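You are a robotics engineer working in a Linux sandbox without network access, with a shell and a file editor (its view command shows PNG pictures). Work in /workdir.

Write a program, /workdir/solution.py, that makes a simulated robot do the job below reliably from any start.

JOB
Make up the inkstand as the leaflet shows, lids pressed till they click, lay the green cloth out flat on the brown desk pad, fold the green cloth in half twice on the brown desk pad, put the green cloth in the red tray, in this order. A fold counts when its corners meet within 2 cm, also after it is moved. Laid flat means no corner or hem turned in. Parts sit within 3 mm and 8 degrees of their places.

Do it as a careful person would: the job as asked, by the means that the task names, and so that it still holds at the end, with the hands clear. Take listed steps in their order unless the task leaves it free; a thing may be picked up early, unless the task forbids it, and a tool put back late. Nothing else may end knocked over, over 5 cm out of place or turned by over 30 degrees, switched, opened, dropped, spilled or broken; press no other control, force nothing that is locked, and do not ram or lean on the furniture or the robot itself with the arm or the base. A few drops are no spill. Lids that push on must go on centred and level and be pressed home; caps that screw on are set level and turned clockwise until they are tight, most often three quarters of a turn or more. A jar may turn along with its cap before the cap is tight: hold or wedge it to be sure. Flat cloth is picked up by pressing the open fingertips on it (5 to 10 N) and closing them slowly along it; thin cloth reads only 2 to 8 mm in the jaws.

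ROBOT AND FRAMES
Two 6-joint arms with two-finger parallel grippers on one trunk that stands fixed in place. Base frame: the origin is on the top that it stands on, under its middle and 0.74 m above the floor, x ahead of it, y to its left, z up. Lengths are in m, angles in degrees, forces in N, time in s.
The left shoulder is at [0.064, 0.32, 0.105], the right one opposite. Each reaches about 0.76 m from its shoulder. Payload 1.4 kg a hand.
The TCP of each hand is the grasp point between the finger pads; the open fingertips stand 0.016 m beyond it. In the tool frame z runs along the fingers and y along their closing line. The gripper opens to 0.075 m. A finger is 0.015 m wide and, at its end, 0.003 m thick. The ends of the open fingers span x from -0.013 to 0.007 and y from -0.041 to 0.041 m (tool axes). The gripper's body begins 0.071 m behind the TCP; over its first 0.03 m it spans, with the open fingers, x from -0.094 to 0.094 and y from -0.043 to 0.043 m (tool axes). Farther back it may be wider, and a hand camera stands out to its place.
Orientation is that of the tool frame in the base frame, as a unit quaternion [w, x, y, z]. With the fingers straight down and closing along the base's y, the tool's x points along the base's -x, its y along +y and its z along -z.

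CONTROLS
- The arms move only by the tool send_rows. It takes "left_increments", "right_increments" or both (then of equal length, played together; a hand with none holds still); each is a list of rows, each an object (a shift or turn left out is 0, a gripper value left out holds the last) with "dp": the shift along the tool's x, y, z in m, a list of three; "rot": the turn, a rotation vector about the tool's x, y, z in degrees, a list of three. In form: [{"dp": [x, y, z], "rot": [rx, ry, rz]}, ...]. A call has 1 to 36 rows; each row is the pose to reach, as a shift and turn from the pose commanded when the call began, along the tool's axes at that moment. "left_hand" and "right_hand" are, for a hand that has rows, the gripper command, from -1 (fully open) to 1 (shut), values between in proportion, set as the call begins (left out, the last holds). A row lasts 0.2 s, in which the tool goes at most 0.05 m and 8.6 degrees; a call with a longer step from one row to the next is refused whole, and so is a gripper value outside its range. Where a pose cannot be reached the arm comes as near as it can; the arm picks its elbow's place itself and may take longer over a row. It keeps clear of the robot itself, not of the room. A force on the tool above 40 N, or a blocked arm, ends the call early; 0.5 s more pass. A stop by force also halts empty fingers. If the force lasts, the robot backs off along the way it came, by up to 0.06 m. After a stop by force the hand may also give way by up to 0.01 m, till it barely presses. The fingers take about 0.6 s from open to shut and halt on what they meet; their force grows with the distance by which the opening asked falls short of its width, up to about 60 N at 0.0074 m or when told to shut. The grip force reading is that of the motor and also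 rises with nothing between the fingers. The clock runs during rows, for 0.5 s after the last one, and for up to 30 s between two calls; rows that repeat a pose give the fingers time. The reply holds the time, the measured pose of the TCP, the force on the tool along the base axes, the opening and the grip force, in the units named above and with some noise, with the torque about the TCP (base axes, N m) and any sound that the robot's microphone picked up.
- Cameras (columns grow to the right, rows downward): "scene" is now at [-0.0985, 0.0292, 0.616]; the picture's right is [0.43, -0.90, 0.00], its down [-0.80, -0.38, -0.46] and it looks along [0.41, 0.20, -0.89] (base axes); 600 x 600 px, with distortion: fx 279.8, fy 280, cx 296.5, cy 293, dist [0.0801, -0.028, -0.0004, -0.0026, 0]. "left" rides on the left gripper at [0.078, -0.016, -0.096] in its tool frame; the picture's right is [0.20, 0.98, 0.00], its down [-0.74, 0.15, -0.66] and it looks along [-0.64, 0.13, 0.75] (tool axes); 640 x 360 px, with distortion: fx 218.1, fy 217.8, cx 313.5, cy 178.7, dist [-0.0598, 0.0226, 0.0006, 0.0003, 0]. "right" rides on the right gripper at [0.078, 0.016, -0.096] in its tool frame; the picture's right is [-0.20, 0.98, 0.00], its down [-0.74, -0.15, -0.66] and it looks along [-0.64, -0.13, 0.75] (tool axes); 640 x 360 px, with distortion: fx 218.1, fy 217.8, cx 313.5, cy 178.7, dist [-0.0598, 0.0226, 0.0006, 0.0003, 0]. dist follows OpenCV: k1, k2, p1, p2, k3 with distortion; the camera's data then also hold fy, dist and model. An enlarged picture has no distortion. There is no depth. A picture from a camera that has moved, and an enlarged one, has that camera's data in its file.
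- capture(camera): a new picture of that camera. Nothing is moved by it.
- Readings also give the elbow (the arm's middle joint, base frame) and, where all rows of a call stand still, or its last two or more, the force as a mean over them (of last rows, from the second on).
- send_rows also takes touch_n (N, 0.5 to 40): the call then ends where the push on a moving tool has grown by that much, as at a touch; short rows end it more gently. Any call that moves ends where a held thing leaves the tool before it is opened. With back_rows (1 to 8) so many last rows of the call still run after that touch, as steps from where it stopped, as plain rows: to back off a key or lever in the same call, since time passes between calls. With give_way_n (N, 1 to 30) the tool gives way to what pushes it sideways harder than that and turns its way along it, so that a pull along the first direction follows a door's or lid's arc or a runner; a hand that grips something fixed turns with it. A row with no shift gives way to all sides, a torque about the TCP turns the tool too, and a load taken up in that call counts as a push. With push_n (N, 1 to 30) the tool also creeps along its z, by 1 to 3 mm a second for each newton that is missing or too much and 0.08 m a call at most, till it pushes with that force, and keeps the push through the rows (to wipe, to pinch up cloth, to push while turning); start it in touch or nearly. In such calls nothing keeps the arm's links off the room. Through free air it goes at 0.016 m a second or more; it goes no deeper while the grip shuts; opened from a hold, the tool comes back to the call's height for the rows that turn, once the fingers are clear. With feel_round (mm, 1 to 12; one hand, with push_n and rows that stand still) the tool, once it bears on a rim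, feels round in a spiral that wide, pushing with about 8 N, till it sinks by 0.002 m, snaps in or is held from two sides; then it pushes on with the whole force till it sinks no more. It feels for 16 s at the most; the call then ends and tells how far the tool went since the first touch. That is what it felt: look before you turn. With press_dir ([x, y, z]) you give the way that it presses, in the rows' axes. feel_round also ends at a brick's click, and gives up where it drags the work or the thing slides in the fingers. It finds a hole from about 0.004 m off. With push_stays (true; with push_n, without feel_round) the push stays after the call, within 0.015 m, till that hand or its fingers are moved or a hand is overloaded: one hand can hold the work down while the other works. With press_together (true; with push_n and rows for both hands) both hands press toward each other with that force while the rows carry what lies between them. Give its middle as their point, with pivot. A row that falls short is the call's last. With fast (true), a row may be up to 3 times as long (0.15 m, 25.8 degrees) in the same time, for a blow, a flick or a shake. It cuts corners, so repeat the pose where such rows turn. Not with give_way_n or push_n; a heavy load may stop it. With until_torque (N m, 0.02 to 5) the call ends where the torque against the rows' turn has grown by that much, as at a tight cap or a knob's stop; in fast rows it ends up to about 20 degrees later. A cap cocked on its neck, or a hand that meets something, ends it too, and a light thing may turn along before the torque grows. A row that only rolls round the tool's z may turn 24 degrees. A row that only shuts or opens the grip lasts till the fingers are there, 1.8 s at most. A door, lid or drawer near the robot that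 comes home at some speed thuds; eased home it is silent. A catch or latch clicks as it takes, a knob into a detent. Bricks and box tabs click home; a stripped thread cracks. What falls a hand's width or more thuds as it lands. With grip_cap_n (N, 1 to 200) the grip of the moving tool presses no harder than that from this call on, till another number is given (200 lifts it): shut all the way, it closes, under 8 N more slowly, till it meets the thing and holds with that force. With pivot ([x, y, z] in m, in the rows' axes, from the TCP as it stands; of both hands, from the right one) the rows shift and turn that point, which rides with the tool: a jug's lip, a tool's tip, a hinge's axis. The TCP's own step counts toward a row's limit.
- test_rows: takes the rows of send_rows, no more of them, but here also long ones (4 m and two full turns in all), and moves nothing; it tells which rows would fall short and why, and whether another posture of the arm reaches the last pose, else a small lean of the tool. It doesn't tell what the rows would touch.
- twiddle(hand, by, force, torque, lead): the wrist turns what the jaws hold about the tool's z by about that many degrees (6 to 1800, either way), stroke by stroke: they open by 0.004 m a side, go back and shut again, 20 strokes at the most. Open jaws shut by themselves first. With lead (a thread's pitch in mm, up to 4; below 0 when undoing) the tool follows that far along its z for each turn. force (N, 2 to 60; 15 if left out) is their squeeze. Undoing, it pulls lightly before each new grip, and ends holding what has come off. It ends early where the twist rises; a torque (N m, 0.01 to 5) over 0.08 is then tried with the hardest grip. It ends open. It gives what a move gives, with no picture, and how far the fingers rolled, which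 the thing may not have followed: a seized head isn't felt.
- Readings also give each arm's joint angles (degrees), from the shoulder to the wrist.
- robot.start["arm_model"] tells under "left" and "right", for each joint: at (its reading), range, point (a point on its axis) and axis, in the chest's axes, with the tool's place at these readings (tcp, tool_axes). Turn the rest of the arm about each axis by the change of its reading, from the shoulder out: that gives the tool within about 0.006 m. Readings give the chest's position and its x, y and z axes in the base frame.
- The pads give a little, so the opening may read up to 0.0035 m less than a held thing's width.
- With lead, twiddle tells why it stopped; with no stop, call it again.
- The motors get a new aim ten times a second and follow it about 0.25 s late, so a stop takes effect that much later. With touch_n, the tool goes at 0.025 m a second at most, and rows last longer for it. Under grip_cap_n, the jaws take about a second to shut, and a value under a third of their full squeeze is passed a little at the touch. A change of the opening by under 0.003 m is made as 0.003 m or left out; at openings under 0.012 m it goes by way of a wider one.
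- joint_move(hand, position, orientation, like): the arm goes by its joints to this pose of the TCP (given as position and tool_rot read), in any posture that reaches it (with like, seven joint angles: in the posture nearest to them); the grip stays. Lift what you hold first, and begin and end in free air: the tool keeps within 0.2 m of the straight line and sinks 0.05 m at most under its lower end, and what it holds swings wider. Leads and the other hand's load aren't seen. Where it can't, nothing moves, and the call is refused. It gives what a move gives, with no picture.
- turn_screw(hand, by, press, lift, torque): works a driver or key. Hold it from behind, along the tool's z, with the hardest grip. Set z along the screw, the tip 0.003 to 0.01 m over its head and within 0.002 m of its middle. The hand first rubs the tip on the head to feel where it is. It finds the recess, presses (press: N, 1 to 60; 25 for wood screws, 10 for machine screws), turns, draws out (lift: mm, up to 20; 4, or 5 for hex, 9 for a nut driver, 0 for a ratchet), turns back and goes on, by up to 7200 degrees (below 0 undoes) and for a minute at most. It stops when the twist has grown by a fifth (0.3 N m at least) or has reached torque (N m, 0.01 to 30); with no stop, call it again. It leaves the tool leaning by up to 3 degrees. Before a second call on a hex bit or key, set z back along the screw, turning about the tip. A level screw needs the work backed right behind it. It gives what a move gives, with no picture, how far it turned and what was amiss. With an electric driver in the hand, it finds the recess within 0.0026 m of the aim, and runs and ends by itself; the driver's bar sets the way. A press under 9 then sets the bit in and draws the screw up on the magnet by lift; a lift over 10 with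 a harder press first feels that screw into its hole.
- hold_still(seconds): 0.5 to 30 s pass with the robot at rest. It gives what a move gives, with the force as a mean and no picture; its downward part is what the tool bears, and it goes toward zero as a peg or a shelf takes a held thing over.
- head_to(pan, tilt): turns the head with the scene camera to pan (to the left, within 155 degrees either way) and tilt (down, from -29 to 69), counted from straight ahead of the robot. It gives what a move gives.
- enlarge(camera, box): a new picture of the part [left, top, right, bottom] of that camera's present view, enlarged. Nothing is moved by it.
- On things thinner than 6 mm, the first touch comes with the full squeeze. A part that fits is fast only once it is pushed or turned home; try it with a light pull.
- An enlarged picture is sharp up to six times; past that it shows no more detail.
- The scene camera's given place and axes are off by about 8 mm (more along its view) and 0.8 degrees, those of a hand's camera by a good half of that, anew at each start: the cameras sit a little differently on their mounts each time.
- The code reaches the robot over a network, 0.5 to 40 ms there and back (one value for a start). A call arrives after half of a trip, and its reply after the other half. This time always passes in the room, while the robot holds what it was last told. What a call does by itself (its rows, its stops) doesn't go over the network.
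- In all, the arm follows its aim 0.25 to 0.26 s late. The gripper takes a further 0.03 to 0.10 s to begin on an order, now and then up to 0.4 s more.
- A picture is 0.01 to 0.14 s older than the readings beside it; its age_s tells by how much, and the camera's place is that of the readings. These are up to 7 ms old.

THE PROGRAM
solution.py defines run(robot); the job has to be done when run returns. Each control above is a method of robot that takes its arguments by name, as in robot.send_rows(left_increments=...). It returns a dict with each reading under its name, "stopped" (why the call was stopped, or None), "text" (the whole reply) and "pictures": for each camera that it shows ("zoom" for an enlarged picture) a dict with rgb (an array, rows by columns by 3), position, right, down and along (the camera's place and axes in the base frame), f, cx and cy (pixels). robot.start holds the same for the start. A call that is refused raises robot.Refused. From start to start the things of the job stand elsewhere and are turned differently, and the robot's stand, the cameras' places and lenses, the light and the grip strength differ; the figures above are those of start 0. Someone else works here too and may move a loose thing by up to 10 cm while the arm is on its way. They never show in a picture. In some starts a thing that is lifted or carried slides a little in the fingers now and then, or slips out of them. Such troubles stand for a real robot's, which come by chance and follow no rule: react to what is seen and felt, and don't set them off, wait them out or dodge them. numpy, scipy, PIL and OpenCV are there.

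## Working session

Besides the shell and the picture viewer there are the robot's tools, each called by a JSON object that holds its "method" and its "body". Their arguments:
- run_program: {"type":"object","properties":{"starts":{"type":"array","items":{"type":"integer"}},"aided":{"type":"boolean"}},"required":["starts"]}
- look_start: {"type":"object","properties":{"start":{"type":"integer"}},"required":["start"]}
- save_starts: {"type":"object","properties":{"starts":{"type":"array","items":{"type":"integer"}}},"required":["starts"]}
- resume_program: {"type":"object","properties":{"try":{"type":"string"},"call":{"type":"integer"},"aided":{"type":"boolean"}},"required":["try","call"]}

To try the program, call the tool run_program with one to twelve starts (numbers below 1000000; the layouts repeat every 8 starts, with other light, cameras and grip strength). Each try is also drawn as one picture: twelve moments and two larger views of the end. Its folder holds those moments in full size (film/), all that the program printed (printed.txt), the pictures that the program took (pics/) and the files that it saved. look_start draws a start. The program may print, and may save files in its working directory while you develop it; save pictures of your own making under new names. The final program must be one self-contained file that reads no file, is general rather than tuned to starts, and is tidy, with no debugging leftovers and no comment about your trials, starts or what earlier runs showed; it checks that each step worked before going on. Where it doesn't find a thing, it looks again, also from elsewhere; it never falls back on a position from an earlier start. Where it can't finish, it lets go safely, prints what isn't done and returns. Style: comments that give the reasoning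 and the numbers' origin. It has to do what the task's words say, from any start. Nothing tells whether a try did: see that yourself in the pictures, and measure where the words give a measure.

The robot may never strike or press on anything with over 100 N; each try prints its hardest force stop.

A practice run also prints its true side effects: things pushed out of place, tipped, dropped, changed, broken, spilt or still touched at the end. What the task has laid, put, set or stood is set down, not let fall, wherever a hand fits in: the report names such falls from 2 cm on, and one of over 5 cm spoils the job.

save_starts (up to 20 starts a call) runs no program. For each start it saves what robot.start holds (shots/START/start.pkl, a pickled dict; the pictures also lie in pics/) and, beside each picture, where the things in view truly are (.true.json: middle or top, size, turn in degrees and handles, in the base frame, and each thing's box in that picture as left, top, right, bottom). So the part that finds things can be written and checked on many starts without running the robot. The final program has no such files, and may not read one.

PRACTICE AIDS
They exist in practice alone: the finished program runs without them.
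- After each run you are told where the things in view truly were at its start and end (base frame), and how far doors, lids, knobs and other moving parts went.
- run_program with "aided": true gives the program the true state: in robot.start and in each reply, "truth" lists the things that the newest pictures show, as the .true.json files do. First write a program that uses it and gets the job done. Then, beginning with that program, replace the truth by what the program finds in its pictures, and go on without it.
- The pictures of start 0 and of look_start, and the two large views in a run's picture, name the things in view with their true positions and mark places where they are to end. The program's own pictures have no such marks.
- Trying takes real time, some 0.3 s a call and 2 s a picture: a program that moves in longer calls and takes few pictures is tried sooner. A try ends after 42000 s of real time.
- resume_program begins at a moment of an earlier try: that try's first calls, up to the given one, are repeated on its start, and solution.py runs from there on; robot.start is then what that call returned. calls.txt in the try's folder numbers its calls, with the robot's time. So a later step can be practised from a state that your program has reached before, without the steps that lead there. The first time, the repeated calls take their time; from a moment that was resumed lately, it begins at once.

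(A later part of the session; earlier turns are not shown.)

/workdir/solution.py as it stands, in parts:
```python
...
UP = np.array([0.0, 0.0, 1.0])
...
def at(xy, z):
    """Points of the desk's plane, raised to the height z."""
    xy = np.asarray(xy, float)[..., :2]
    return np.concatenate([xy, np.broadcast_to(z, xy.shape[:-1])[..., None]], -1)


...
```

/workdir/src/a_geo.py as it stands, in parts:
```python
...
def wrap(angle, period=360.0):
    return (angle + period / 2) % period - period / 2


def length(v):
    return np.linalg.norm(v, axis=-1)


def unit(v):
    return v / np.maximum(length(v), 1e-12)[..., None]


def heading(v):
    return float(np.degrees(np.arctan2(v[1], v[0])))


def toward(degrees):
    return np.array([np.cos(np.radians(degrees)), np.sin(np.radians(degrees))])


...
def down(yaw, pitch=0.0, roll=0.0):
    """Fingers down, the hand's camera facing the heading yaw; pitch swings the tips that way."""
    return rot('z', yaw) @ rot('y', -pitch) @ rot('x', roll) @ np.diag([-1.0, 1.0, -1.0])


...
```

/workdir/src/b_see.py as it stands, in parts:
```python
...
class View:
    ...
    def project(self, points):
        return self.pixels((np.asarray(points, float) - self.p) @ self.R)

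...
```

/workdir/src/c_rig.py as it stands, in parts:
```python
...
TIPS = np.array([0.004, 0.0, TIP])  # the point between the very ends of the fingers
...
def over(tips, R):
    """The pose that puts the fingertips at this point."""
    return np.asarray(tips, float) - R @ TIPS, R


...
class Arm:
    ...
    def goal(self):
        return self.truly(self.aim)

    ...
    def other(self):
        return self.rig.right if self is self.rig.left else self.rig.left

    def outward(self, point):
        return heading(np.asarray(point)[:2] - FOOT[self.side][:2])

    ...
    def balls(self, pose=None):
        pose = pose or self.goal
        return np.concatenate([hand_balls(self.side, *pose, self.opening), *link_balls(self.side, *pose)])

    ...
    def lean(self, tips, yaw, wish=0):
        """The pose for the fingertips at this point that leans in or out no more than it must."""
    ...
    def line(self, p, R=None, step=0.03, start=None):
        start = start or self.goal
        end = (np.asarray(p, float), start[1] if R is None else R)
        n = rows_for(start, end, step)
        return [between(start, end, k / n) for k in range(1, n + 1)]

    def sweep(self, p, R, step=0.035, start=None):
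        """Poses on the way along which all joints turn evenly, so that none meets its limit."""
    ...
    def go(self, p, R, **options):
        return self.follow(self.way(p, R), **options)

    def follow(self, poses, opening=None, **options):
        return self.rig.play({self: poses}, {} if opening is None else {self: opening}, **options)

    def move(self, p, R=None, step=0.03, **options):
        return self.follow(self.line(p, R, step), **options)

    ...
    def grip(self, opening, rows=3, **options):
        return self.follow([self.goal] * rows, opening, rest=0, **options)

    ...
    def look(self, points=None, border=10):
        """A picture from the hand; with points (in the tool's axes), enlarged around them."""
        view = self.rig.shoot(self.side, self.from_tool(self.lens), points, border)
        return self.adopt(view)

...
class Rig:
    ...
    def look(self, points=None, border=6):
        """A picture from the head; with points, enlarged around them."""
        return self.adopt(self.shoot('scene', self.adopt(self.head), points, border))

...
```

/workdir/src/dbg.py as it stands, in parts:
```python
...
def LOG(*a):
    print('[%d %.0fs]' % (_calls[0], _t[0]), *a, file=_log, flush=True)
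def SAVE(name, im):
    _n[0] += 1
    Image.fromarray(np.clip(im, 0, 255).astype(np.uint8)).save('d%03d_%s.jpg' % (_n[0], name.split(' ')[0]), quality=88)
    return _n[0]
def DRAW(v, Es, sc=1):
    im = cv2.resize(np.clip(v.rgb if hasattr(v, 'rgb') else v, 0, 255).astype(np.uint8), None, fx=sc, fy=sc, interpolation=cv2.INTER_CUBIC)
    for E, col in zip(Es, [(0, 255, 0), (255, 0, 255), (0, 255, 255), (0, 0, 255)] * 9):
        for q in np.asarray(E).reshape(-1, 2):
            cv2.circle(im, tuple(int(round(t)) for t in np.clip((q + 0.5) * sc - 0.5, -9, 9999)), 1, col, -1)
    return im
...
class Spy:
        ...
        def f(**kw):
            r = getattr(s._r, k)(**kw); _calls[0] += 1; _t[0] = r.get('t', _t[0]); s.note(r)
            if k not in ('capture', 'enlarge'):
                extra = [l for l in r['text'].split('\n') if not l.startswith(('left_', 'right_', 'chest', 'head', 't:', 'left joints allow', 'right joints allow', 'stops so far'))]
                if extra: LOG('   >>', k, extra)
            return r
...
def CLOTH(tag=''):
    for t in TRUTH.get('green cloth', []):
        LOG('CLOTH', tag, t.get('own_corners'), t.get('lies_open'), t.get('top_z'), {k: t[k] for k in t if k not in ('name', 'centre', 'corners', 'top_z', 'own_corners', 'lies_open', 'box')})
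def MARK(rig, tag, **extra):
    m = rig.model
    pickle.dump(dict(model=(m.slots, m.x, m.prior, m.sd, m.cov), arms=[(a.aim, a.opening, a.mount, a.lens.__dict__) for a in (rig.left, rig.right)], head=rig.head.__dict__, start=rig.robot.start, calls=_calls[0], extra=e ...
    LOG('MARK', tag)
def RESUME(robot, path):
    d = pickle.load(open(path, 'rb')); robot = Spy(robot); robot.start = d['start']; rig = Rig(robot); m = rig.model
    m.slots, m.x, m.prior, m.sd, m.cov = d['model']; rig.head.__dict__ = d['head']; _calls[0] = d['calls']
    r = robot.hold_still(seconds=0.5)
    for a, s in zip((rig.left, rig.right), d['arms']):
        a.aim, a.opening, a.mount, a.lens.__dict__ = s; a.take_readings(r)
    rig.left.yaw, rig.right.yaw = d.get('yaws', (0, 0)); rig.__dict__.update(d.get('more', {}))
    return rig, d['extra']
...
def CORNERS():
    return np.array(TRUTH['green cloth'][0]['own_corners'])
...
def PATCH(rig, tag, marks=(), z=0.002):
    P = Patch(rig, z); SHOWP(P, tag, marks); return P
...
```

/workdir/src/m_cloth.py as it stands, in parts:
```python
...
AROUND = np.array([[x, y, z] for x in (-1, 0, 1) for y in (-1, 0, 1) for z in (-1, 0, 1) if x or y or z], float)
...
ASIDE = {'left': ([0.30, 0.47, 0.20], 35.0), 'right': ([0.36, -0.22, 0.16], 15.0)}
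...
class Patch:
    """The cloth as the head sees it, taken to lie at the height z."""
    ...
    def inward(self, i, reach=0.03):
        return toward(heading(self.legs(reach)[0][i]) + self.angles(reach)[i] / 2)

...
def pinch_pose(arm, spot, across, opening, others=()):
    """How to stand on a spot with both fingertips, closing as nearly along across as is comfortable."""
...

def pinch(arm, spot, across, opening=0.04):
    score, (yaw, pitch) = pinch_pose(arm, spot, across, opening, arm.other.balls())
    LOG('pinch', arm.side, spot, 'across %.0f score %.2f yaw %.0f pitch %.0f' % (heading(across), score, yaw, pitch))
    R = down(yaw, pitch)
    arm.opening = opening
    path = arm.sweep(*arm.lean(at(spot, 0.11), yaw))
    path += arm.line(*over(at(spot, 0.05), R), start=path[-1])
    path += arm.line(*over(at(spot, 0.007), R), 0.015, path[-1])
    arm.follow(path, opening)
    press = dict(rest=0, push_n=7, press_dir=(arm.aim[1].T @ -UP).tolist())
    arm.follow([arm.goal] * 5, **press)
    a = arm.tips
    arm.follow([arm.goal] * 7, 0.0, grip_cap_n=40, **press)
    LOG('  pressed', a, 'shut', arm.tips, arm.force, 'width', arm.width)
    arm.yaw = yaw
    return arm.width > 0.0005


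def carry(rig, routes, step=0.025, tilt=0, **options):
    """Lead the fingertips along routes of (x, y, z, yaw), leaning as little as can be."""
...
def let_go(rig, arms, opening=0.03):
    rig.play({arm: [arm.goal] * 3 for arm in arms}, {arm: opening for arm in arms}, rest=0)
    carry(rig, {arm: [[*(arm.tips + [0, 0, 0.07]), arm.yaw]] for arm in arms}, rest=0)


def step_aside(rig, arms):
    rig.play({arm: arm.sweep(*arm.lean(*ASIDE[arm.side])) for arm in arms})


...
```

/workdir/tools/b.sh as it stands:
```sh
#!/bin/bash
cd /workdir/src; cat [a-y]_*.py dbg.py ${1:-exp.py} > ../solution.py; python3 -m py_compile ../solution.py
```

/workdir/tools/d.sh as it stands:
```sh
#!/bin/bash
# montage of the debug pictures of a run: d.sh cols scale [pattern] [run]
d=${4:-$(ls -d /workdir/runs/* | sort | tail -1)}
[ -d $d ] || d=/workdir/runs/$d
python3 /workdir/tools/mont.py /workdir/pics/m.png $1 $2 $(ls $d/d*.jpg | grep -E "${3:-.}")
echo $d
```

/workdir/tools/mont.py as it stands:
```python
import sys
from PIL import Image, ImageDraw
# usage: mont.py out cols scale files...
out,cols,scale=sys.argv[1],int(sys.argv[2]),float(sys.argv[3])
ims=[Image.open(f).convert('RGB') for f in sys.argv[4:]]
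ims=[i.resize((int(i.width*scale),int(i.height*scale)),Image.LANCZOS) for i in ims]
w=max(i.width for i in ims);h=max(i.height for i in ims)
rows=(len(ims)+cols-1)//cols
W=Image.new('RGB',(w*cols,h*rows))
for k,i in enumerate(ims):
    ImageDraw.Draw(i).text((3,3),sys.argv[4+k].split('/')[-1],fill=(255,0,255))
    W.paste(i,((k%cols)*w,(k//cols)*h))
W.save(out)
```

```bash
cd /workdir && cat > src/exp.py <<'EOF'
def run(robot):
    rig, e = RESUME(robot, '/workdir/runs/013_start0/mark_hang.pkl'); L, R = rig.left, rig.right
    LOG(R.tips, L.tips); R.yaw = 55
    L.go(*L.lean(*ASIDE['left']))
    carry(rig, {R: [[0.31, 0.20, 0.43, 63]]}, 0.03, tilt=21)
    B = np.array([[x, y, z] for x in (0.2, 0.42) for y in (-0.1, 0.28) for z in (0, 0.1)])
    for k, a in enumerate((20, 35, 50, 62, 74)):
        p = [0.30, 0.20 - 0.33 * np.sin(np.radians(a)), 0.43 * np.cos(np.radians(a)) - 0.05 * np.sin(np.radians(2 * a))]
        carry(rig, {R: [[*p, R.outward(p)]]}, 0.03, tilt=21)
        v = rig.look(B); CLOTH(); SAVE('head', DRAW(v, [[], v.project(CORNERS())])[100:500])
        MARK(rig, 'k%d' % k)
    PATCH(rig, 'kite')
EOF
tools/b.sh
```

```text
(no output)
```

{"method": "resume_program", "body": {"try": "013_start0", "call": 71, "aided": true}}

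```text
start 0: the program ran to its end; ended at 122 s after 15 calls; force stops 0; side effects: signing cloth is still touched; picture: runs/020_start0/film.png
truly, at the start (base frame, m): inkstand base middle [0.11, 0.538, 0.015], turned 94.0 degrees; inkwell middle [0.278, 0.631, 0.027], turned 97.0 degrees; pen socket middle [0.375, 0.525, 0.022], turned 92.0 degrees; desk pen middle [0.355, 0.474, 0.066], turned 92.0 degrees; inkwell middle [0.35, 0.634, 0.027], turned 88.0 degrees; pen socket middle [0.259, 0.522, 0.022], turned 92.0 degrees; desk pen middle [0.283, 0.471, 0.066], turned 92.0 degrees; sand shaker middle [0.317, 0.524, 0.028], turned 92.0 degrees; inkwell lid middle [0.351, 0.574, 0.015], turned 92.0 degrees; inkwell lid middle [0.279, 0.571, 0.015], turned 92.0 degrees; green cloth middle [0.185, 0.217, 0.025], its own corners [[0.276, 0.157, 0.006], [0.256, 0.236, 0.001], [0.128, 0.3, 0.001], [0.152, 0.144, 0.001]], 18% lying open; brown desk pad top [0.2, 0.215, 0.0], turned 90.0 degrees; red tray inside top [0.235, -0.137, 0.005], turned 90.0 degrees; inkstand leaflet middle [-0.139, 0.569, 0.133], turned 78.0 degrees; red tray middle [0.235, -0.137, 0.011], turned 90.0 degrees; inkstand parts tray middle [0.316, 0.558, 0.019], turned 92.0 degrees
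truly, at the end (base frame, m): inkstand base middle [0.11, 0.538, 0.015], turned 94.0 degrees; inkwell middle [0.278, 0.631, 0.027], turned 97.0 degrees; pen socket middle [0.375, 0.525, 0.022], turned 92.0 degrees; desk pen middle [0.355, 0.474, 0.066], turned 92.0 degrees; inkwell middle [0.35, 0.634, 0.027], turned 88.0 degrees; pen socket middle [0.259, 0.522, 0.022], turned 92.0 degrees; desk pen middle [0.283, 0.471, 0.066], turned 92.0 degrees; sand shaker middle [0.317, 0.524, 0.028], turned 92.0 degrees; inkwell lid middle [0.351, 0.574, 0.015], turned 92.0 degrees; inkwell lid middle [0.279, 0.571, 0.015], turned 92.0 degrees; green cloth middle [0.269, -0.02, 0.023], its own corners [[0.286, -0.128, 0.105], [0.371, -0.003, 0.011], [0.199, 0.131, 0.001], [0.341, -0.035, 0.02]], 29% lying open; brown desk pad top [0.2, 0.215, 0.0], turned 90.0 degrees; red tray inside top [0.235, -0.137, 0.005], turned 90.0 degrees; red tray middle [0.235, -0.137, 0.011], turned 90.0 degrees; inkstand parts tray middle [0.316, 0.558, 0.019], turned 92.0 degrees
```

```bash
cd /workdir && d=$(tools/d.sh 3 0.8) && cut -c1-220 $d/log.txt
```

```text
[72 102s] [0.4763 0.0545 0.2674] [0.4791 0.2794 0.2668]
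[76 114s] CLOTH  [[0.285, 0.071, 0.374], [0.332, 0.036, 0.095], [0.198, 0.13, 0.001], [0.293, 0.032, 0.118]] 0.15 0.388 {}
[76 114s] MARK k0
[78 116s] CLOTH  [[0.286, -0.002, 0.313], [0.358, -0.013, 0.019], [0.198, 0.129, 0.001], [0.295, -0.031, 0.053]] 0.16 0.318 {}
[78 116s] MARK k1
[80 118s] CLOTH  [[0.286, -0.061, 0.242], [0.369, -0.004, 0.011], [0.199, 0.13, 0.001], [0.337, -0.038, 0.021]] 0.22 0.244 {}
[80 118s] MARK k2
[82 120s] CLOTH  [[0.287, -0.103, 0.174], [0.369, -0.004, 0.01], [0.199, 0.131, 0.001], [0.34, -0.035, 0.021]] 0.26 0.174 {}
[82 120s] MARK k3
[84 122s] CLOTH  [[0.286, -0.128, 0.105], [0.371, -0.003, 0.011], [0.199, 0.131, 0.001], [0.341, -0.035, 0.02]] 0.29 0.105 {}
[84 122s] MARK k4
[86 122s] CLOTH 6 kite area 0.32 [[0.286, -0.128, 0.105], [0.371, -0.003, 0.011], [0.199, 0.131, 0.001], [0.341, -0.035, 0.02]] 0.29 0.105 {}
```

View /workdir/pics/m.png

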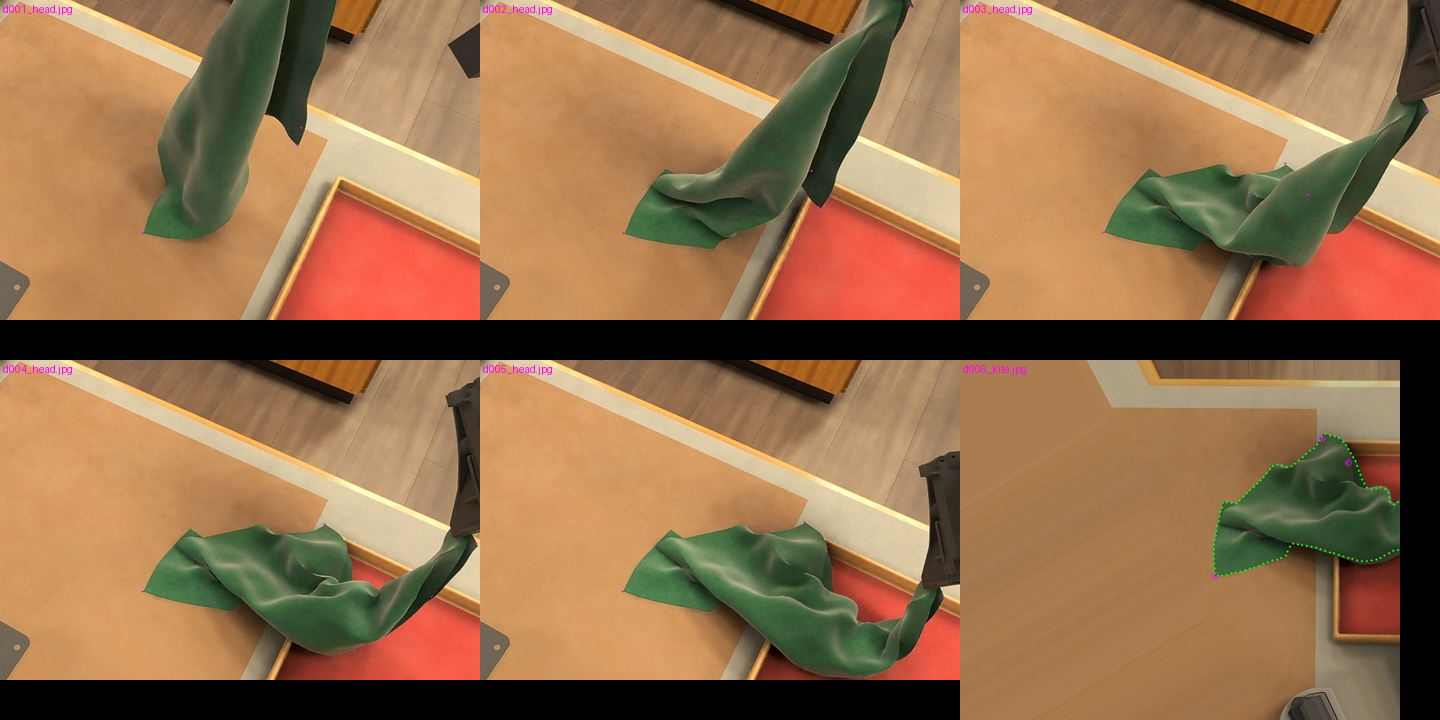

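```bash
cd /workdir && cat > src/exp.py <<'EOF'
HB = np.array([[0.38, 0.38, 0], [0.38, -0.05, 0.32], [0.38, 0.38, 0.32], [0.38, -0.05, 0.]])
def SEE(rig, tag, B=None):
    v = rig.look(HB if B is None else B); CLOTH(tag); SAVE(tag, DRAW(v, [[], v.project(CORNERS())])[80:520]); return v
def run(robot):
    rig, e = RESUME(robot, '/workdir/runs/020_start0/mark_k2.pkl'); L, R = rig.left, rig.right
    pinch(L, np.array([0.275, 0.105]), toward(0))
    carry(rig, {L: [[0.28, 0.15, 0.12, L.yaw], [0.38, 0.31, 0.29, -45]], R: [[0.3, -0.06, 0.25, R.yaw], [0.38, 0.01, 0.29, 55]]})
    for s in (0.30, 0.32, 0.34):
        carry(rig, {L: [[0.38, 0.01 + s, 0.29, -45]]}); LOG(s, L.force, R.force, L.width, R.width); SEE(rig, 'hang')
    MARK(rig, 'hang')
    way = [(0.45, 0.28), (0.43, 0.20), (0.30, 0.10), (0.20, 0.04), (0.16, 0.02)]
    carry(rig, {L: [[x + 0.02, 0.33, z, -45] for x, z in way], R: [[x, 0.01, z + 0.02, 55] for x, z in way]})
    let_go(rig, [L]); L.go(*L.lean(*ASIDE['left']))
    PATCH(rig, 'tri'); MARK(rig, 'tri')
EOF
tools/b.sh
```

```text
(no output)
```

{"method": "resume_program", "body": {"try": "020_start0", "call": 80, "aided": true}}

```text
start 0: the program crashed; ended at 123 s after 2 calls; force stops 0; side effects: signing cloth is still touched; picture: runs/021_start0/film.png
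truly, at the start (base frame, m): inkstand base middle [0.11, 0.538, 0.015], turned 94.0 degrees; inkwell middle [0.278, 0.631, 0.027], turned 97.0 degrees; pen socket middle [0.375, 0.525, 0.022], turned 92.0 degrees; desk pen middle [0.355, 0.474, 0.066], turned 92.0 degrees; inkwell middle [0.35, 0.634, 0.027], turned 88.0 degrees; pen socket middle [0.259, 0.522, 0.022], turned 92.0 degrees; desk pen middle [0.283, 0.471, 0.066], turned 92.0 degrees; sand shaker middle [0.317, 0.524, 0.028], turned 92.0 degrees; inkwell lid middle [0.351, 0.574, 0.015], turned 92.0 degrees; inkwell lid middle [0.279, 0.571, 0.015], turned 92.0 degrees; green cloth middle [0.185, 0.217, 0.025], its own corners [[0.276, 0.157, 0.006], [0.256, 0.236, 0.001], [0.128, 0.3, 0.001], [0.152, 0.144, 0.001]], 18% lying open; brown desk pad top [0.2, 0.215, 0.0], turned 90.0 degrees; red tray inside top [0.235, -0.137, 0.005], turned 90.0 degrees; inkstand leaflet middle [-0.139, 0.569, 0.133], turned 78.0 degrees; red tray middle [0.235, -0.137, 0.011], turned 90.0 degrees; inkstand parts tray middle [0.316, 0.558, 0.019], turned 92.0 degrees
truly, at the end (base frame, m): inkstand base middle [0.11, 0.538, 0.015], turned 94.0 degrees; inkwell middle [0.278, 0.631, 0.027], turned 97.0 degrees; desk pen middle [0.355, 0.474, 0.066], turned 92.0 degrees; inkwell middle [0.35, 0.634, 0.027], turned 88.0 degrees; pen socket middle [0.259, 0.522, 0.022], turned 92.0 degrees; desk pen middle [0.283, 0.471, 0.066], turned 92.0 degrees; sand shaker middle [0.317, 0.524, 0.028], turned 92.0 degrees; inkwell lid middle [0.279, 0.571, 0.015], turned 92.0 degrees; green cloth middle [0.275, 0.0, 0.061], its own corners [[0.281, -0.066, 0.242], [0.369, -0.004, 0.011], [0.199, 0.13, 0.001], [0.337, -0.038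, 0.021]], 23% lying open; brown desk pad top [0.2, 0.215, 0.0], turned 90.0 degrees; red tray inside top [0.235, -0.137, 0.005], turned 90.0 degrees; red tray middle [0.235, -0.137, 0.011], turned 90.0 degrees; inkstand parts tray middle [0.316, 0.558, 0.019], turned 92.0 degrees
Traceback (most recent call last):
  File "solution.py", line 1126, in run
    pinch(L, np.array([0.275, 0.105]), toward(0))
    ~~~~~^^^^^^^^^^^^^^^^^^^^^^^^^^^^^^^^^^^^^^^^
  File "solution.py", line 923, in pinch
    arm.follow(path, opening)
    ~~~~~~~~~~^^^^^^^^^^^^^^^
  File "solution.py", line 603, in follow
    return self.rig.play({self: poses}, {} if opening is None else {self: opening}, **options)
           ~~~~~~~~~~~~~^^^^^^^^^^^^^^^^^^^^^^^^^^^^^^^^^^^^^^^^^^^^^^^^^^^^^^^^^^^^^^^^^^^^^^
  File "solution.py", line 694, in play
    raise Trouble(reply['stopped'] or 'a pose was out of reach')
<run_path>.Trouble: a pose was out of reach
```

```bash
cd /workdir && d=$(tools/d.sh 2 0.8) && cut -c1-220 $d/log.txt
```

```text
[81 119s] pinch left [0.275 0.105] across 0 score 0.97 yaw -87 pitch 10
[82 123s]    >> send_rows ['left hand out of reach, approached as far as the arm can: row 18 (row 18: the arm would meet the other arm; short by 0.014 m and 4.0 degrees)', 'the left forearm leant on something, up to 6 N'ls: cannot access '/workdir/runs/021_start0/d*.jpg': No such file or directory
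Traceback (most recent call last):
  File "/workdir/tools/mont.py", line 7, in <module>
    w=max(i.width for i in ims);h=max(i.height for i in ims)
ValueError: max() iterable argument is empty
```

View /workdir/pics/m.png

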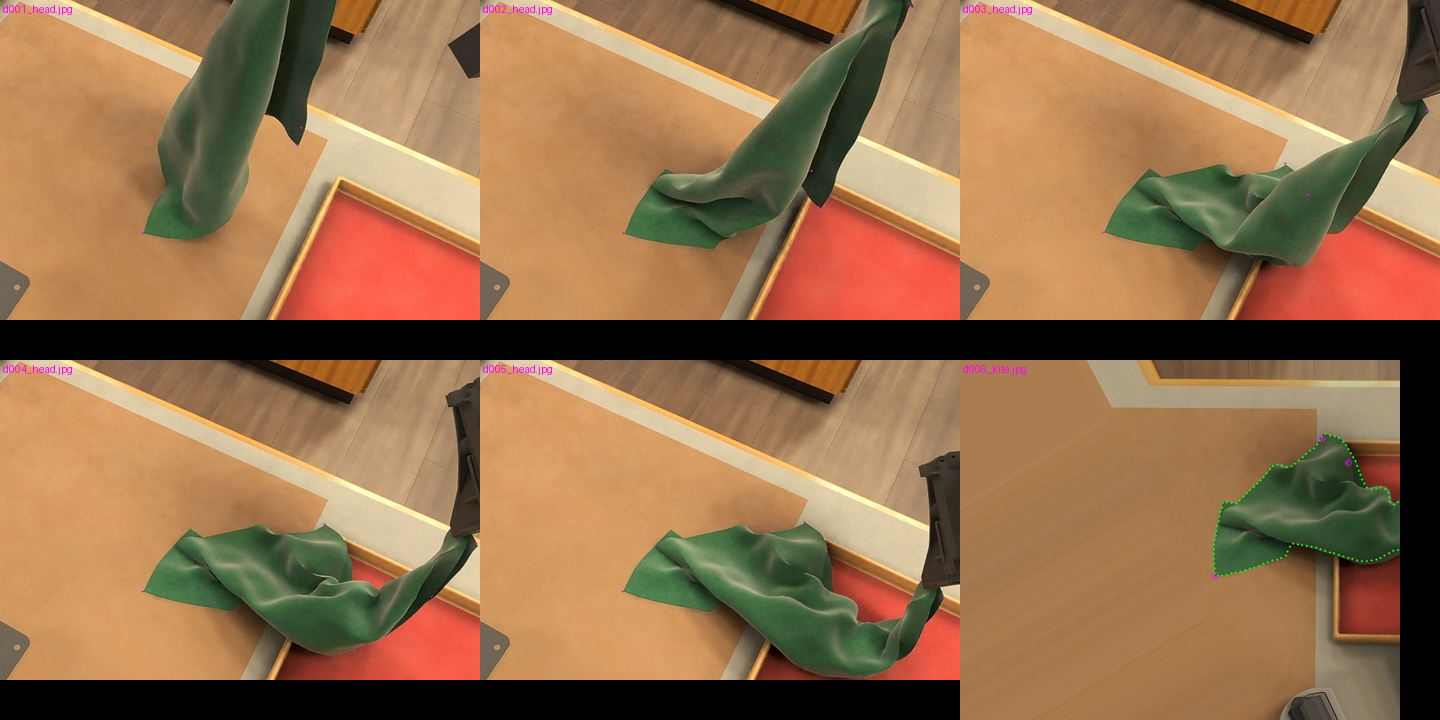

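```bash
cd /workdir && sed -i 's#^python3 /workdir/tools/mont.py#rm -f /workdir/pics/m.png; ls $d/d*.jpg >/dev/null 2>\&1 \&\& python3 /workdir/tools/mont.py#' tools/d.sh && python3 - <<'EOF'
p='src/m_cloth.py'; s=open(p).read()
s=s.replace('''    path = arm.sweep(*arm.lean(at(spot, 0.11), yaw))
    path += arm.line(*over(at(spot, 0.05), R), start=path[-1])
''','''    path = arm.way(*arm.lean(at(spot, high), yaw, pitch))
    path += arm.line(*over(at(spot, 0.04), R), start=path[-1])
''').replace("def pinch(arm, spot, across, opening=0.04):","def pinch(arm, spot, across, opening=0.04, high=0.07):")
open(p,'w').write(s)
EOF
sed -i 's/mark_k2/mark_k4/; s/R: \[\[0.3, -0.06, 0.25, R.yaw\]/R: [[0.3, -0.13, 0.15, R.yaw]/' src/exp.py; tools/b.sh
```

```text
(no output)
```

{"method": "resume_program", "body": {"try": "020_start0", "call": 84, "aided": true}}

```text
start 0: the program ran to its end; ended at 153 s after 17 calls; force stops 0; side effects: signing cloth is still touched; picture: runs/022_start0/film.png
truly, at the start (base frame, m): inkstand base middle [0.11, 0.538, 0.015], turned 94.0 degrees; inkwell middle [0.278, 0.631, 0.027], turned 97.0 degrees; pen socket middle [0.375, 0.525, 0.022], turned 92.0 degrees; desk pen middle [0.355, 0.474, 0.066], turned 92.0 degrees; inkwell middle [0.35, 0.634, 0.027], turned 88.0 degrees; pen socket middle [0.259, 0.522, 0.022], turned 92.0 degrees; desk pen middle [0.283, 0.471, 0.066], turned 92.0 degrees; sand shaker middle [0.317, 0.524, 0.028], turned 92.0 degrees; inkwell lid middle [0.351, 0.574, 0.015], turned 92.0 degrees; inkwell lid middle [0.279, 0.571, 0.015], turned 92.0 degrees; green cloth middle [0.185, 0.217, 0.025], its own corners [[0.276, 0.157, 0.006], [0.256, 0.236, 0.001], [0.128,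 0.3, 0.001], [0.152, 0.144, 0.001]], 18% lying open; brown desk pad top [0.2, 0.215, 0.0], turned 90.0 degrees; red tray inside top [0.235, -0.137, 0.005], turned 90.0 degrees; inkstand leaflet middle [-0.139, 0.569, 0.133], turned 78.0 degrees; red tray middle [0.235, -0.137, 0.011], turned 90.0 degrees; inkstand parts tray middle [0.316, 0.558, 0.019], turned 92.0 degrees
truly, at the end (base frame, m): inkstand base middle [0.11, 0.538, 0.015], turned 94.0 degrees; inkwell middle [0.278, 0.631, 0.027], turned 97.0 degrees; pen socket middle [0.375, 0.525, 0.022], turned 92.0 degrees; desk pen middle [0.355, 0.474, 0.066], turned 92.0 degrees; inkwell middle [0.35, 0.634, 0.027], turned 88.0 degrees; pen socket middle [0.259, 0.522, 0.022], turned 92.0 degrees; desk pen middle [0.283, 0.471, 0.066], turned 92.0 degrees; sand shaker middle [0.317, 0.524, 0.028], turned 92.0 degrees; inkwell lid middle [0.351, 0.574, 0.015], turned 92.0 degrees; inkwell lid middle [0.279, 0.571, 0.015], turned 92.0 degrees; green cloth middle [0.206, 0.178, 0.007], its own corners [[0.155, 0.0, 0.059], [0.272, 0.223, 0.004], [0.203, 0.386, 0.001], [0.348, 0.112, 0.001]], 48% lying open; brown desk pad top [0.2, 0.215, 0.0], turned 90.0 degrees; red tray inside top [0.235, -0.137, 0.005], turned 90.0 degrees; red tray middle [0.235, -0.137, 0.011], turned 90.0 degrees; inkstand parts tray middle [0.316, 0.558, 0.019], turned 92.0 degrees
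```

```bash
cd /workdir && d=$(tools/d.sh 2 0.8) && cut -c1-220 $d/log.txt
```

```text
[85 122s] pinch left [0.275 0.105] across 0 score 0.99 yaw -87 pitch 0
[88 133s]   pressed [0.2754 0.1067 0.0013] shut [0.2771 0.107  0.0017] [-1.1 -1.   7.2] width 0.0022
[90 139s] 0.3 [-0.6  0.8 -0.3] [2.6 1.7 2.6] 0.0023 0.002
[91 139s] CLOTH hang [[0.367, -0.004, 0.297], [0.419, 0.265, 0.178], [0.343, 0.357, 0.255], [0.372, 0.127, 0.061]] 0.18 0.312 {}
[92 140s] 0.32 [-1.5  0.2 -2.5] [3.4 2.2 1.5] 0.0023 0.002
[93 140s] CLOTH hang [[0.367, -0.004, 0.297], [0.416, 0.269, 0.18], [0.352, 0.378, 0.251], [0.377, 0.134, 0.066]] 0.15 0.312 {}
[94 141s] 0.34 [ 0.8 -1.8  2.1] [1.5 3.4 1.9] 0.0023 0.002
[95 141s] CLOTH hang [[0.367, -0.002, 0.298], [0.411, 0.274, 0.184], [0.353, 0.395, 0.249], [0.372, 0.145, 0.073]] 0.15 0.311 {}
[95 141s] MARK hang
[101 153s] CLOTH 4 tri area 0.48 [[0.155, 0.0, 0.059], [0.272, 0.223, 0.004], [0.203, 0.386, 0.001], [0.348, 0.112, 0.001]] 0.48 0.059 {}
[101 153s] MARK tri
```

View /workdir/pics/m.png

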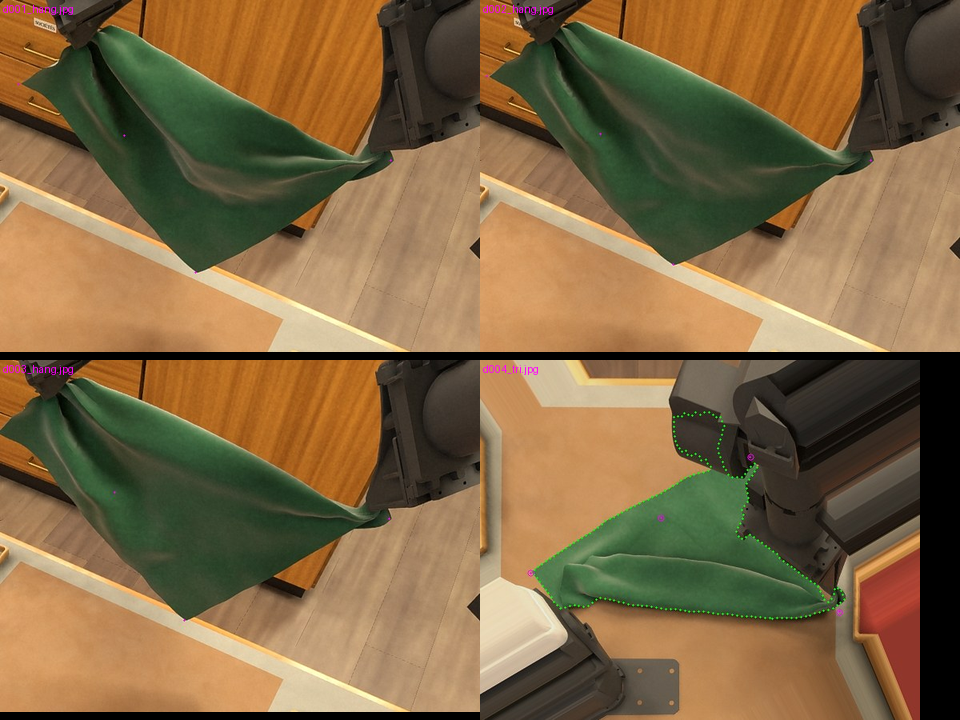

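```bash
cd /workdir && cat >> src/dbg.py <<'EOF'
HB = np.array([[0.38, 0.38, 0], [0.38, -0.05, 0.32], [0.38, 0.38, 0.32], [0.38, -0.05, 0.]])
def SEE(rig, tag, B=None):
    v = rig.look(HB if B is None else B); CLOTH(tag); SAVE(tag, DRAW(v, [[], v.project(CORNERS())] if TRUTH else [])[80:520]); return v
def NEAR(rig, tag, p, r=0.05):
    v = rig.look(np.asarray(p) + r * unit(AROUND), 0); SAVE(tag, cv2.resize(v.rgb, (300, 300), interpolation=cv2.INTER_AREA) * 1.2); return v
def HAND(arm, tag):
    v = arm.look(TIPS + 0.04 * unit(AROUND), 0); SAVE(tag, cv2.resize(v.rgb[:, 140:500], (300, 300), interpolation=cv2.INTER_AREA) * 1.2); return v
EOF
cat > src/exp.py <<'EOF'
def tryp(rig, L, k, ang, opening, inset, push=7, cap=40, side=0.0):
    P = Patch(rig); i = np.argmin(length(P.rim - CORNERS()[k, :2])); d = P.inward(i, 0.04); c = CORNERS()[k, :2]
    spot = c + inset * d + side * toward(heading(d) + ang)
    score, (yaw, pitch) = pinch_pose(L, spot, toward(heading(d) + ang), opening, L.other.balls())
    Rm = down(yaw, pitch); L.opening = opening
    path = L.way(*over(at(spot, 0.04), Rm)); path += L.line(*over(at(spot, 0.007), Rm), 0.015, path[-1])
    L.follow(path, opening)
    press = dict(rest=0, push_n=push, press_dir=(L.aim[1].T @ -UP).tolist())
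    L.follow([L.goal] * 6, **press); a = L.tips; f = L.force
    tag = '%d_%d_%d' % (ang, opening * 1000, inset * 1000)
    HAND(L, tag)
    L.follow([L.goal] * 7, 0.0, grip_cap_n=cap, **press); w = L.width; b = L.tips
    L.move(L.goal[0] + [0, 0, 0.03], step=0.01); HAND(L, tag)
    LOG(tag, 'yaw %.0f pitch %.0f askew %.0f' % (yaw, pitch, wrap(yaw + 90 - heading(d) - ang, 180)), 'off', (a - at(spot, 0)) * 1000, f, 'shut', (b - a) * 1000, 'w', w, L.width, 'corner-tips', ((CORNERS()[k] - L.tips) * 1000).round())
    L.move(L.goal[0] - [0, 0, 0.025], step=0.01); L.grip(0.035); L.move(L.goal[0] + [0, 0, 0.05], rest=0)
    L.go(*L.lean([0.33, 0.27, 0.1], -20)); NEAR(rig, tag, at(spot, 0)); LOG('   moved', ((CORNERS()[k] - at(c, 0)) * 1000).round())
def run(robot):
    rig, e = RESUME(robot, '/workdir/runs/022_start0/mark_tri.pkl'); L, R = rig.left, rig.right
    carry(rig, {R: [[*R.tips, 55]]}, tilt=30)
    L.go(*L.lean([0.33, 0.30, 0.1], -20))
    PATCH(rig, 'tri'); MARK(rig, 'tri')
    for ang, opening, inset in ((90, 0.03, 0.028), (90, 0.02, 0.02), (0, 0.03, 0.026), (90, 0.04, 0.035)):
        tryp(rig, L, 3, ang, opening, inset)
EOF
tools/b.sh
```

```text
(no output)
```

{"method": "resume_program", "body": {"try": "022_start0", "call": 101, "aided": true}}

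```text
start 0: the program ran to its end; ended at 229 s after 57 calls; force stops 0; side effects: signing cloth is still touched; picture: runs/023_start0/film.png
truly, at the start (base frame, m): inkstand base middle [0.11, 0.538, 0.015], turned 94.0 degrees; inkwell middle [0.278, 0.631, 0.027], turned 97.0 degrees; pen socket middle [0.375, 0.525, 0.022], turned 92.0 degrees; desk pen middle [0.355, 0.474, 0.066], turned 92.0 degrees; inkwell middle [0.35, 0.634, 0.027], turned 88.0 degrees; pen socket middle [0.259, 0.522, 0.022], turned 92.0 degrees; desk pen middle [0.283, 0.471, 0.066], turned 92.0 degrees; sand shaker middle [0.317, 0.524, 0.028], turned 92.0 degrees; inkwell lid middle [0.351, 0.574, 0.015], turned 92.0 degrees; inkwell lid middle [0.279, 0.571, 0.015], turned 92.0 degrees; green cloth middle [0.185, 0.217, 0.025], its own corners [[0.276, 0.157, 0.006], [0.256, 0.236, 0.001], [0.128, 0.3, 0.001], [0.152, 0.144, 0.001]], 18% lying open; brown desk pad top [0.2, 0.215, 0.0], turned 90.0 degrees; red tray inside top [0.235, -0.137, 0.005], turned 90.0 degrees; inkstand leaflet middle [-0.139, 0.569, 0.133], turned 78.0 degrees; red tray middle [0.235, -0.137, 0.011], turned 90.0 degrees; inkstand parts tray middle [0.316, 0.558, 0.019], turned 92.0 degrees
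truly, at the end (base frame, m): inkstand base middle [0.11, 0.538, 0.015], turned 94.0 degrees; inkwell middle [0.278, 0.631, 0.027], turned 97.0 degrees; pen socket middle [0.375, 0.525, 0.022], turned 92.0 degrees; desk pen middle [0.355, 0.474, 0.066], turned 92.0 degrees; inkwell middle [0.35, 0.634, 0.027], turned 88.0 degrees; pen socket middle [0.259, 0.522, 0.022], turned 92.0 degrees; desk pen middle [0.283, 0.471, 0.066], turned 92.0 degrees; sand shaker middle [0.317, 0.524, 0.028], turned 92.0 degrees; inkwell lid middle [0.351, 0.574, 0.015], turned 92.0 degrees; inkwell lid middle [0.279, 0.571, 0.015], turned 92.0 degrees; green cloth middle [0.217, 0.167, 0.007], its own corners [[0.153, -0.012, 0.053], [0.285, 0.206, 0.004], [0.24, 0.375, 0.001], [0.364, 0.093, 0.001]], 50% lying open; brown desk pad top [0.2, 0.215, 0.0], turned 90.0 degrees; red tray inside top [0.235, -0.137, 0.005], turned 90.0 degrees; red tray middle [0.235, -0.137, 0.011], turned 90.0 degrees; inkstand parts tray middle [0.316, 0.558, 0.019], turned 92.0 degrees
```

```bash
cd /workdir && d=$(tools/d.sh 6 0.8 "_[0-9]+_") && cut -c1-220 $d/log.txt
```

```text
[106 159s] CLOTH 1 tri area 0.49 [[0.153, -0.012, 0.053], [0.271, 0.222, 0.004], [0.203, 0.386, 0.001], [0.348, 0.112, 0.001]] 0.48 0.054 {}
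[106 159s] MARK tri
[114 172s] 90_30_28 yaw -19 pitch 0 askew 1 off [ 0.2064 -0.0195  1.0452] [-0.2 -0.4  6.1] shut [-1.237  -0.0862 -0.141 ] w 0.0 0.0 corner-tips [ 34. -15. -26.]
[119 178s]    moved [ 8. -6.  1.]
[127 187s] 90_20_20 yaw -19 pitch 0 askew -0 off [-0.5071  0.4163  1.1441] [ 1.7 -0.5  8.2] shut [-0.4362  0.036   0.1122] w 0.0 0.0 corner-tips [ 21. -10. -26.]
[132 193s]    moved [ 2. -4.  1.]
[140 204s] 0_30_26 yaw -102 pitch 5 askew 9 off [-0.5061  1.1344  0.8492] [ 1.7 -3.6  8.4] shut [-0.87    1.1338  0.4493] w 0.0016 0.0016 corner-tips [  6.  -7. -15.]
[145 211s]    moved [-3. -4.  1.]
[153 224s] 90_40_35 yaw -28 pitch 0 askew -2 off [-0.3152  1.1805  1.1524] [ 0.2 -0.2  7.7] shut [-2.0944  0.2787 -0.1569] w 0.0 0.0 corner-tips [ 41. -21. -25.]
[158 229s]    moved [ 9. -5.  1.]
```

View /workdir/pics/m.png

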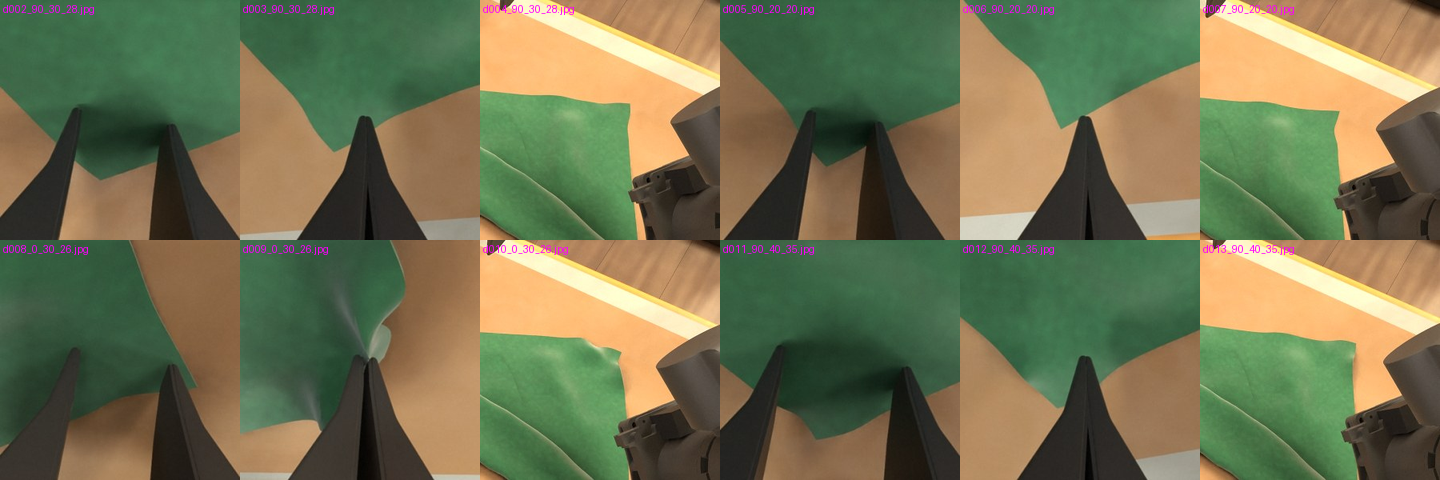

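```bash
cd /workdir && cat > src/exp.py <<'EOF'
def tryp(rig, L, k, d, ang, opening, along, inset, push=7, cap=40):
    c = CORNERS()[k, :2]
    spot = c + (along + opening / 2) * toward(d + ang) + inset * toward(d - ang)
    score, (yaw, pitch) = pinch_pose(L, spot, toward(d + ang), opening, L.other.balls())
    Rm = down(yaw, pitch); L.opening = opening
    path = L.way(*over(at(spot, 0.025), Rm)); path += L.line(*over(at(spot, 0.005), Rm), 0.015, path[-1])
    L.follow(path, opening)
    press = dict(rest=0, push_n=push, press_dir=(L.aim[1].T @ -UP).tolist())
    L.follow([L.goal] * 4, **press); a = L.tips; f = L.force
    tag = '%d_%d_%d_%d' % (ang, opening * 1000, along * 1000, inset * 1000)
    HAND(L, tag)
    L.follow([L.goal] * 5, 0.0, grip_cap_n=cap, **press); w = L.width; b = L.tips
    L.move(L.goal[0] + [0, 0, 0.03], step=0.015, rest=0); HAND(L, tag)
    LOG(tag, 'yaw %.0f pitch %.0f askew %.0f' % (yaw, pitch, wrap(yaw + 90 - d - ang, 180)), f, 'w', w, L.width, 'corner-tips', ((CORNERS()[k] - L.tips) * 1000).round())
    L.move(L.goal[0] - [0, 0, 0.02], step=0.02, rest=0); L.grip(0.035, 2); L.move(L.goal[0] + [0, 0, 0.02], rest=0)
    HAND(L, tag); LOG('   moved', ((CORNERS()[k] - at(c, 0)) * 1000).round())
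def run(robot):
    rig, e = RESUME(robot, '/workdir/runs/022_start0/mark_tri.pkl'); L, R = rig.left, rig.right
    carry(rig, {R: [[*R.tips, 55]]}, tilt=30)
    P = Patch(rig); i = np.argmin(length(P.rim - CORNERS()[3, :2])); d = heading(P.inward(i, 0.05))
    for a in ((45, 0.03, 0.006, 0.012), (45, 0.02, 0.006, 0.012), (45, 0.03, 0.015, 0.008), (45, 0.04, 0.008, 0.02), (-45, 0.03, 0.006, 0.012), (-45, 0.025, 0.012, 0.006)):
        tryp(rig, L, 3, d, *a)
EOF
tools/b.sh
```

```text
(no output)
```

{"method": "resume_program", "body": {"try": "022_start0", "call": 101, "aided": true}}

```text
start 0: the program crashed; ended at 179 s after 19 calls; force stops 0; side effects: signing cloth is still touched; picture: runs/024_start0/film.png
truly, at the start (base frame, m): inkstand base middle [0.11, 0.538, 0.015], turned 94.0 degrees; inkwell middle [0.278, 0.631, 0.027], turned 97.0 degrees; pen socket middle [0.375, 0.525, 0.022], turned 92.0 degrees; desk pen middle [0.355, 0.474, 0.066], turned 92.0 degrees; inkwell middle [0.35, 0.634, 0.027], turned 88.0 degrees; pen socket middle [0.259, 0.522, 0.022], turned 92.0 degrees; desk pen middle [0.283, 0.471, 0.066], turned 92.0 degrees; sand shaker middle [0.317, 0.524, 0.028], turned 92.0 degrees; inkwell lid middle [0.351, 0.574, 0.015], turned 92.0 degrees; inkwell lid middle [0.279, 0.571, 0.015], turned 92.0 degrees; green cloth middle [0.185, 0.217, 0.025], its own corners [[0.276, 0.157, 0.006], [0.256, 0.236, 0.001], [0.128, 0.3, 0.001], [0.152, 0.144, 0.001]], 18% lying open; brown desk pad top [0.2, 0.215, 0.0], turned 90.0 degrees; red tray inside top [0.235, -0.137, 0.005], turned 90.0 degrees; inkstand leaflet middle [-0.139, 0.569, 0.133], turned 78.0 degrees; red tray middle [0.235, -0.137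, 0.011], turned 90.0 degrees; inkstand parts tray middle [0.316, 0.558, 0.019], turned 92.0 degrees
truly, at the end (base frame, m): inkstand base middle [0.11, 0.538, 0.015], turned 94.0 degrees; inkwell middle [0.278, 0.631, 0.027], turned 97.0 degrees; pen socket middle [0.375, 0.525, 0.022], turned 92.0 degrees; desk pen middle [0.355, 0.474, 0.066], turned 92.0 degrees; inkwell middle [0.35, 0.634, 0.027], turned 88.0 degrees; pen socket middle [0.259, 0.522, 0.022], turned 92.0 degrees; desk pen middle [0.283, 0.471, 0.066], turned 92.0 degrees; sand shaker middle [0.317, 0.524, 0.028], turned 92.0 degrees; inkwell lid middle [0.351, 0.574, 0.015], turned 92.0 degrees; inkwell lid middle [0.279, 0.571, 0.015], turned 92.0 degrees; green cloth middle [0.21, 0.172, 0.007], its own corners [[0.153, -0.012, 0.052], [0.275, 0.216, 0.004], [0.213, 0.382, 0.001], [0.357, 0.105, 0.001]], 49% lying open; brown desk pad top [0.2, 0.215, 0.0], turned 90.0 degrees; red tray inside top [0.235, -0.137, 0.005], turned 90.0 degrees; red tray middle [0.235, -0.137, 0.011], turned 90.0 degrees; inkstand parts tray middle [0.316, 0.558, 0.019], turned 92.0 degrees
Traceback (most recent call last):
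  File "solution.py", line 1149, in run
    tryp(rig, L, 3, d, *a)
    ~~~~^^^^^^^^^^^^^^^^^^
  File "solution.py", line 1140, in tryp
    L.move(L.goal[0] + [0, 0, 0.03], step=0.015, rest=0); HAND(L, tag)
    ~~~~~~^^^^^^^^^^^^^^^^^^^^^^^^^^^^^^^^^^^^^^^^^^^^^^
  File "solution.py", line 606, in move
    return self.follow(self.line(p, R, step), **options)
           ~~~~~~~~~~~^^^^^^^^^^^^^^^^^^^^^^^^^^^^^^^^^^
  File "solution.py", line 603, in follow
    return self.rig.play({self: poses}, {} if opening is None else {self: opening}, **options)
           ~~~~~~~~~~~~~^^^^^^^^^^^^^^^^^^^^^^^^^^^^^^^^^^^^^^^^^^^^^^^^^^^^^^^^^^^^^^^^^^^^^^
  File "solution.py", line 694, in play
    raise Trouble(reply['stopped'] or 'a pose was out of reach')
<run_path>.Trouble: stopped in row 2 (left hand): the held thing left the tool; the commanded pose is now the measured one
```

```bash
cd /workdir && d=$(tools/d.sh 6 0.8 "_[0-9]+_") && cut -c1-220 $d/log.txt
```

```text
[111 165s] 45_30_6_12 yaw -65 pitch 0 askew 1 [ 0.9 -2.2 10.2] w 0.0079 0.0076 corner-tips [ 13.   3. -16.]
[115 168s]    moved [ 6. -4.  1.]
[120 179s]    >> send_rows ['stopped in row 2 (left hand): the held thing left the tool; the commanded pose is now the measured one']
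```

View /workdir/pics/m.png

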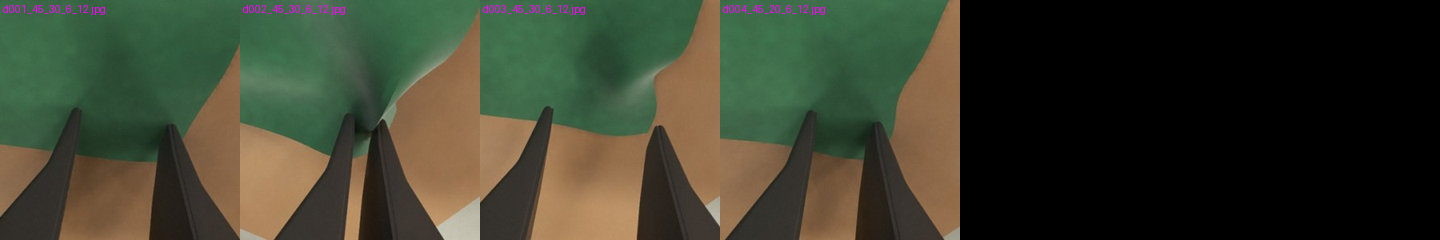

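```bash
cd /workdir && cat >> src/dbg.py <<'EOF'
def run(robot):
    import traceback
    try: main(robot)
    except Exception as e: LOG('FAILED', repr(e), [(f.name, f.lineno) for f in traceback.extract_tb(e.__traceback__)][1:])
EOF
cat > src/exp.py <<'EOF'
def main(robot):
    rig, e = RESUME(robot, '/workdir/runs/022_start0/mark_tri.pkl'); L, R = rig.left, rig.right
    carry(rig, {R: [[*R.tips, 55]]}, tilt=30)
    P = Patch(rig); i = np.argmin(length(P.rim - CORNERS()[3, :2])); d = P.inward(i, 0.05)
    pinch(L, P.rim[i] + 0.034 * d, d, 0.048)
    carry(rig, {L: [[0.32, 0.13, 0.06, L.yaw]]}); HAND(L, 'L')
    carry(rig, {L: [[0.32, 0.2, 0.16, -60], [0.38, 0.26, 0.31, -45]], R: [[0.22, 0.0, 0.16, R.yaw], [0.38, 0.03, 0.31, 55]]})
    for s in (0.24, 0.26, 0.28):
        carry(rig, {L: [[0.38, 0.03 + s, 0.31, -45]]}); LOG(s, L.force, R.force, L.width, R.width); SEE(rig, 'hang')
    MARK(rig, 'hang')
    way = [(0.45, 0.30), (0.43, 0.23), (0.30, 0.12), (0.21, 0.05), (0.17, 0.015)]
    carry(rig, {L: [[x, 0.295, z, -45] for x, z in way], R: [[x, 0.03, z, 55] for x, z in way]})
    MARK(rig, 'laid')
    let_go(rig, [L, R], 0.04); step_aside(rig, [L, R])
    PATCH(rig, 'flat'); MARK(rig, 'flat')
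EOF
tools/b.sh
```

```text
(no output)
```

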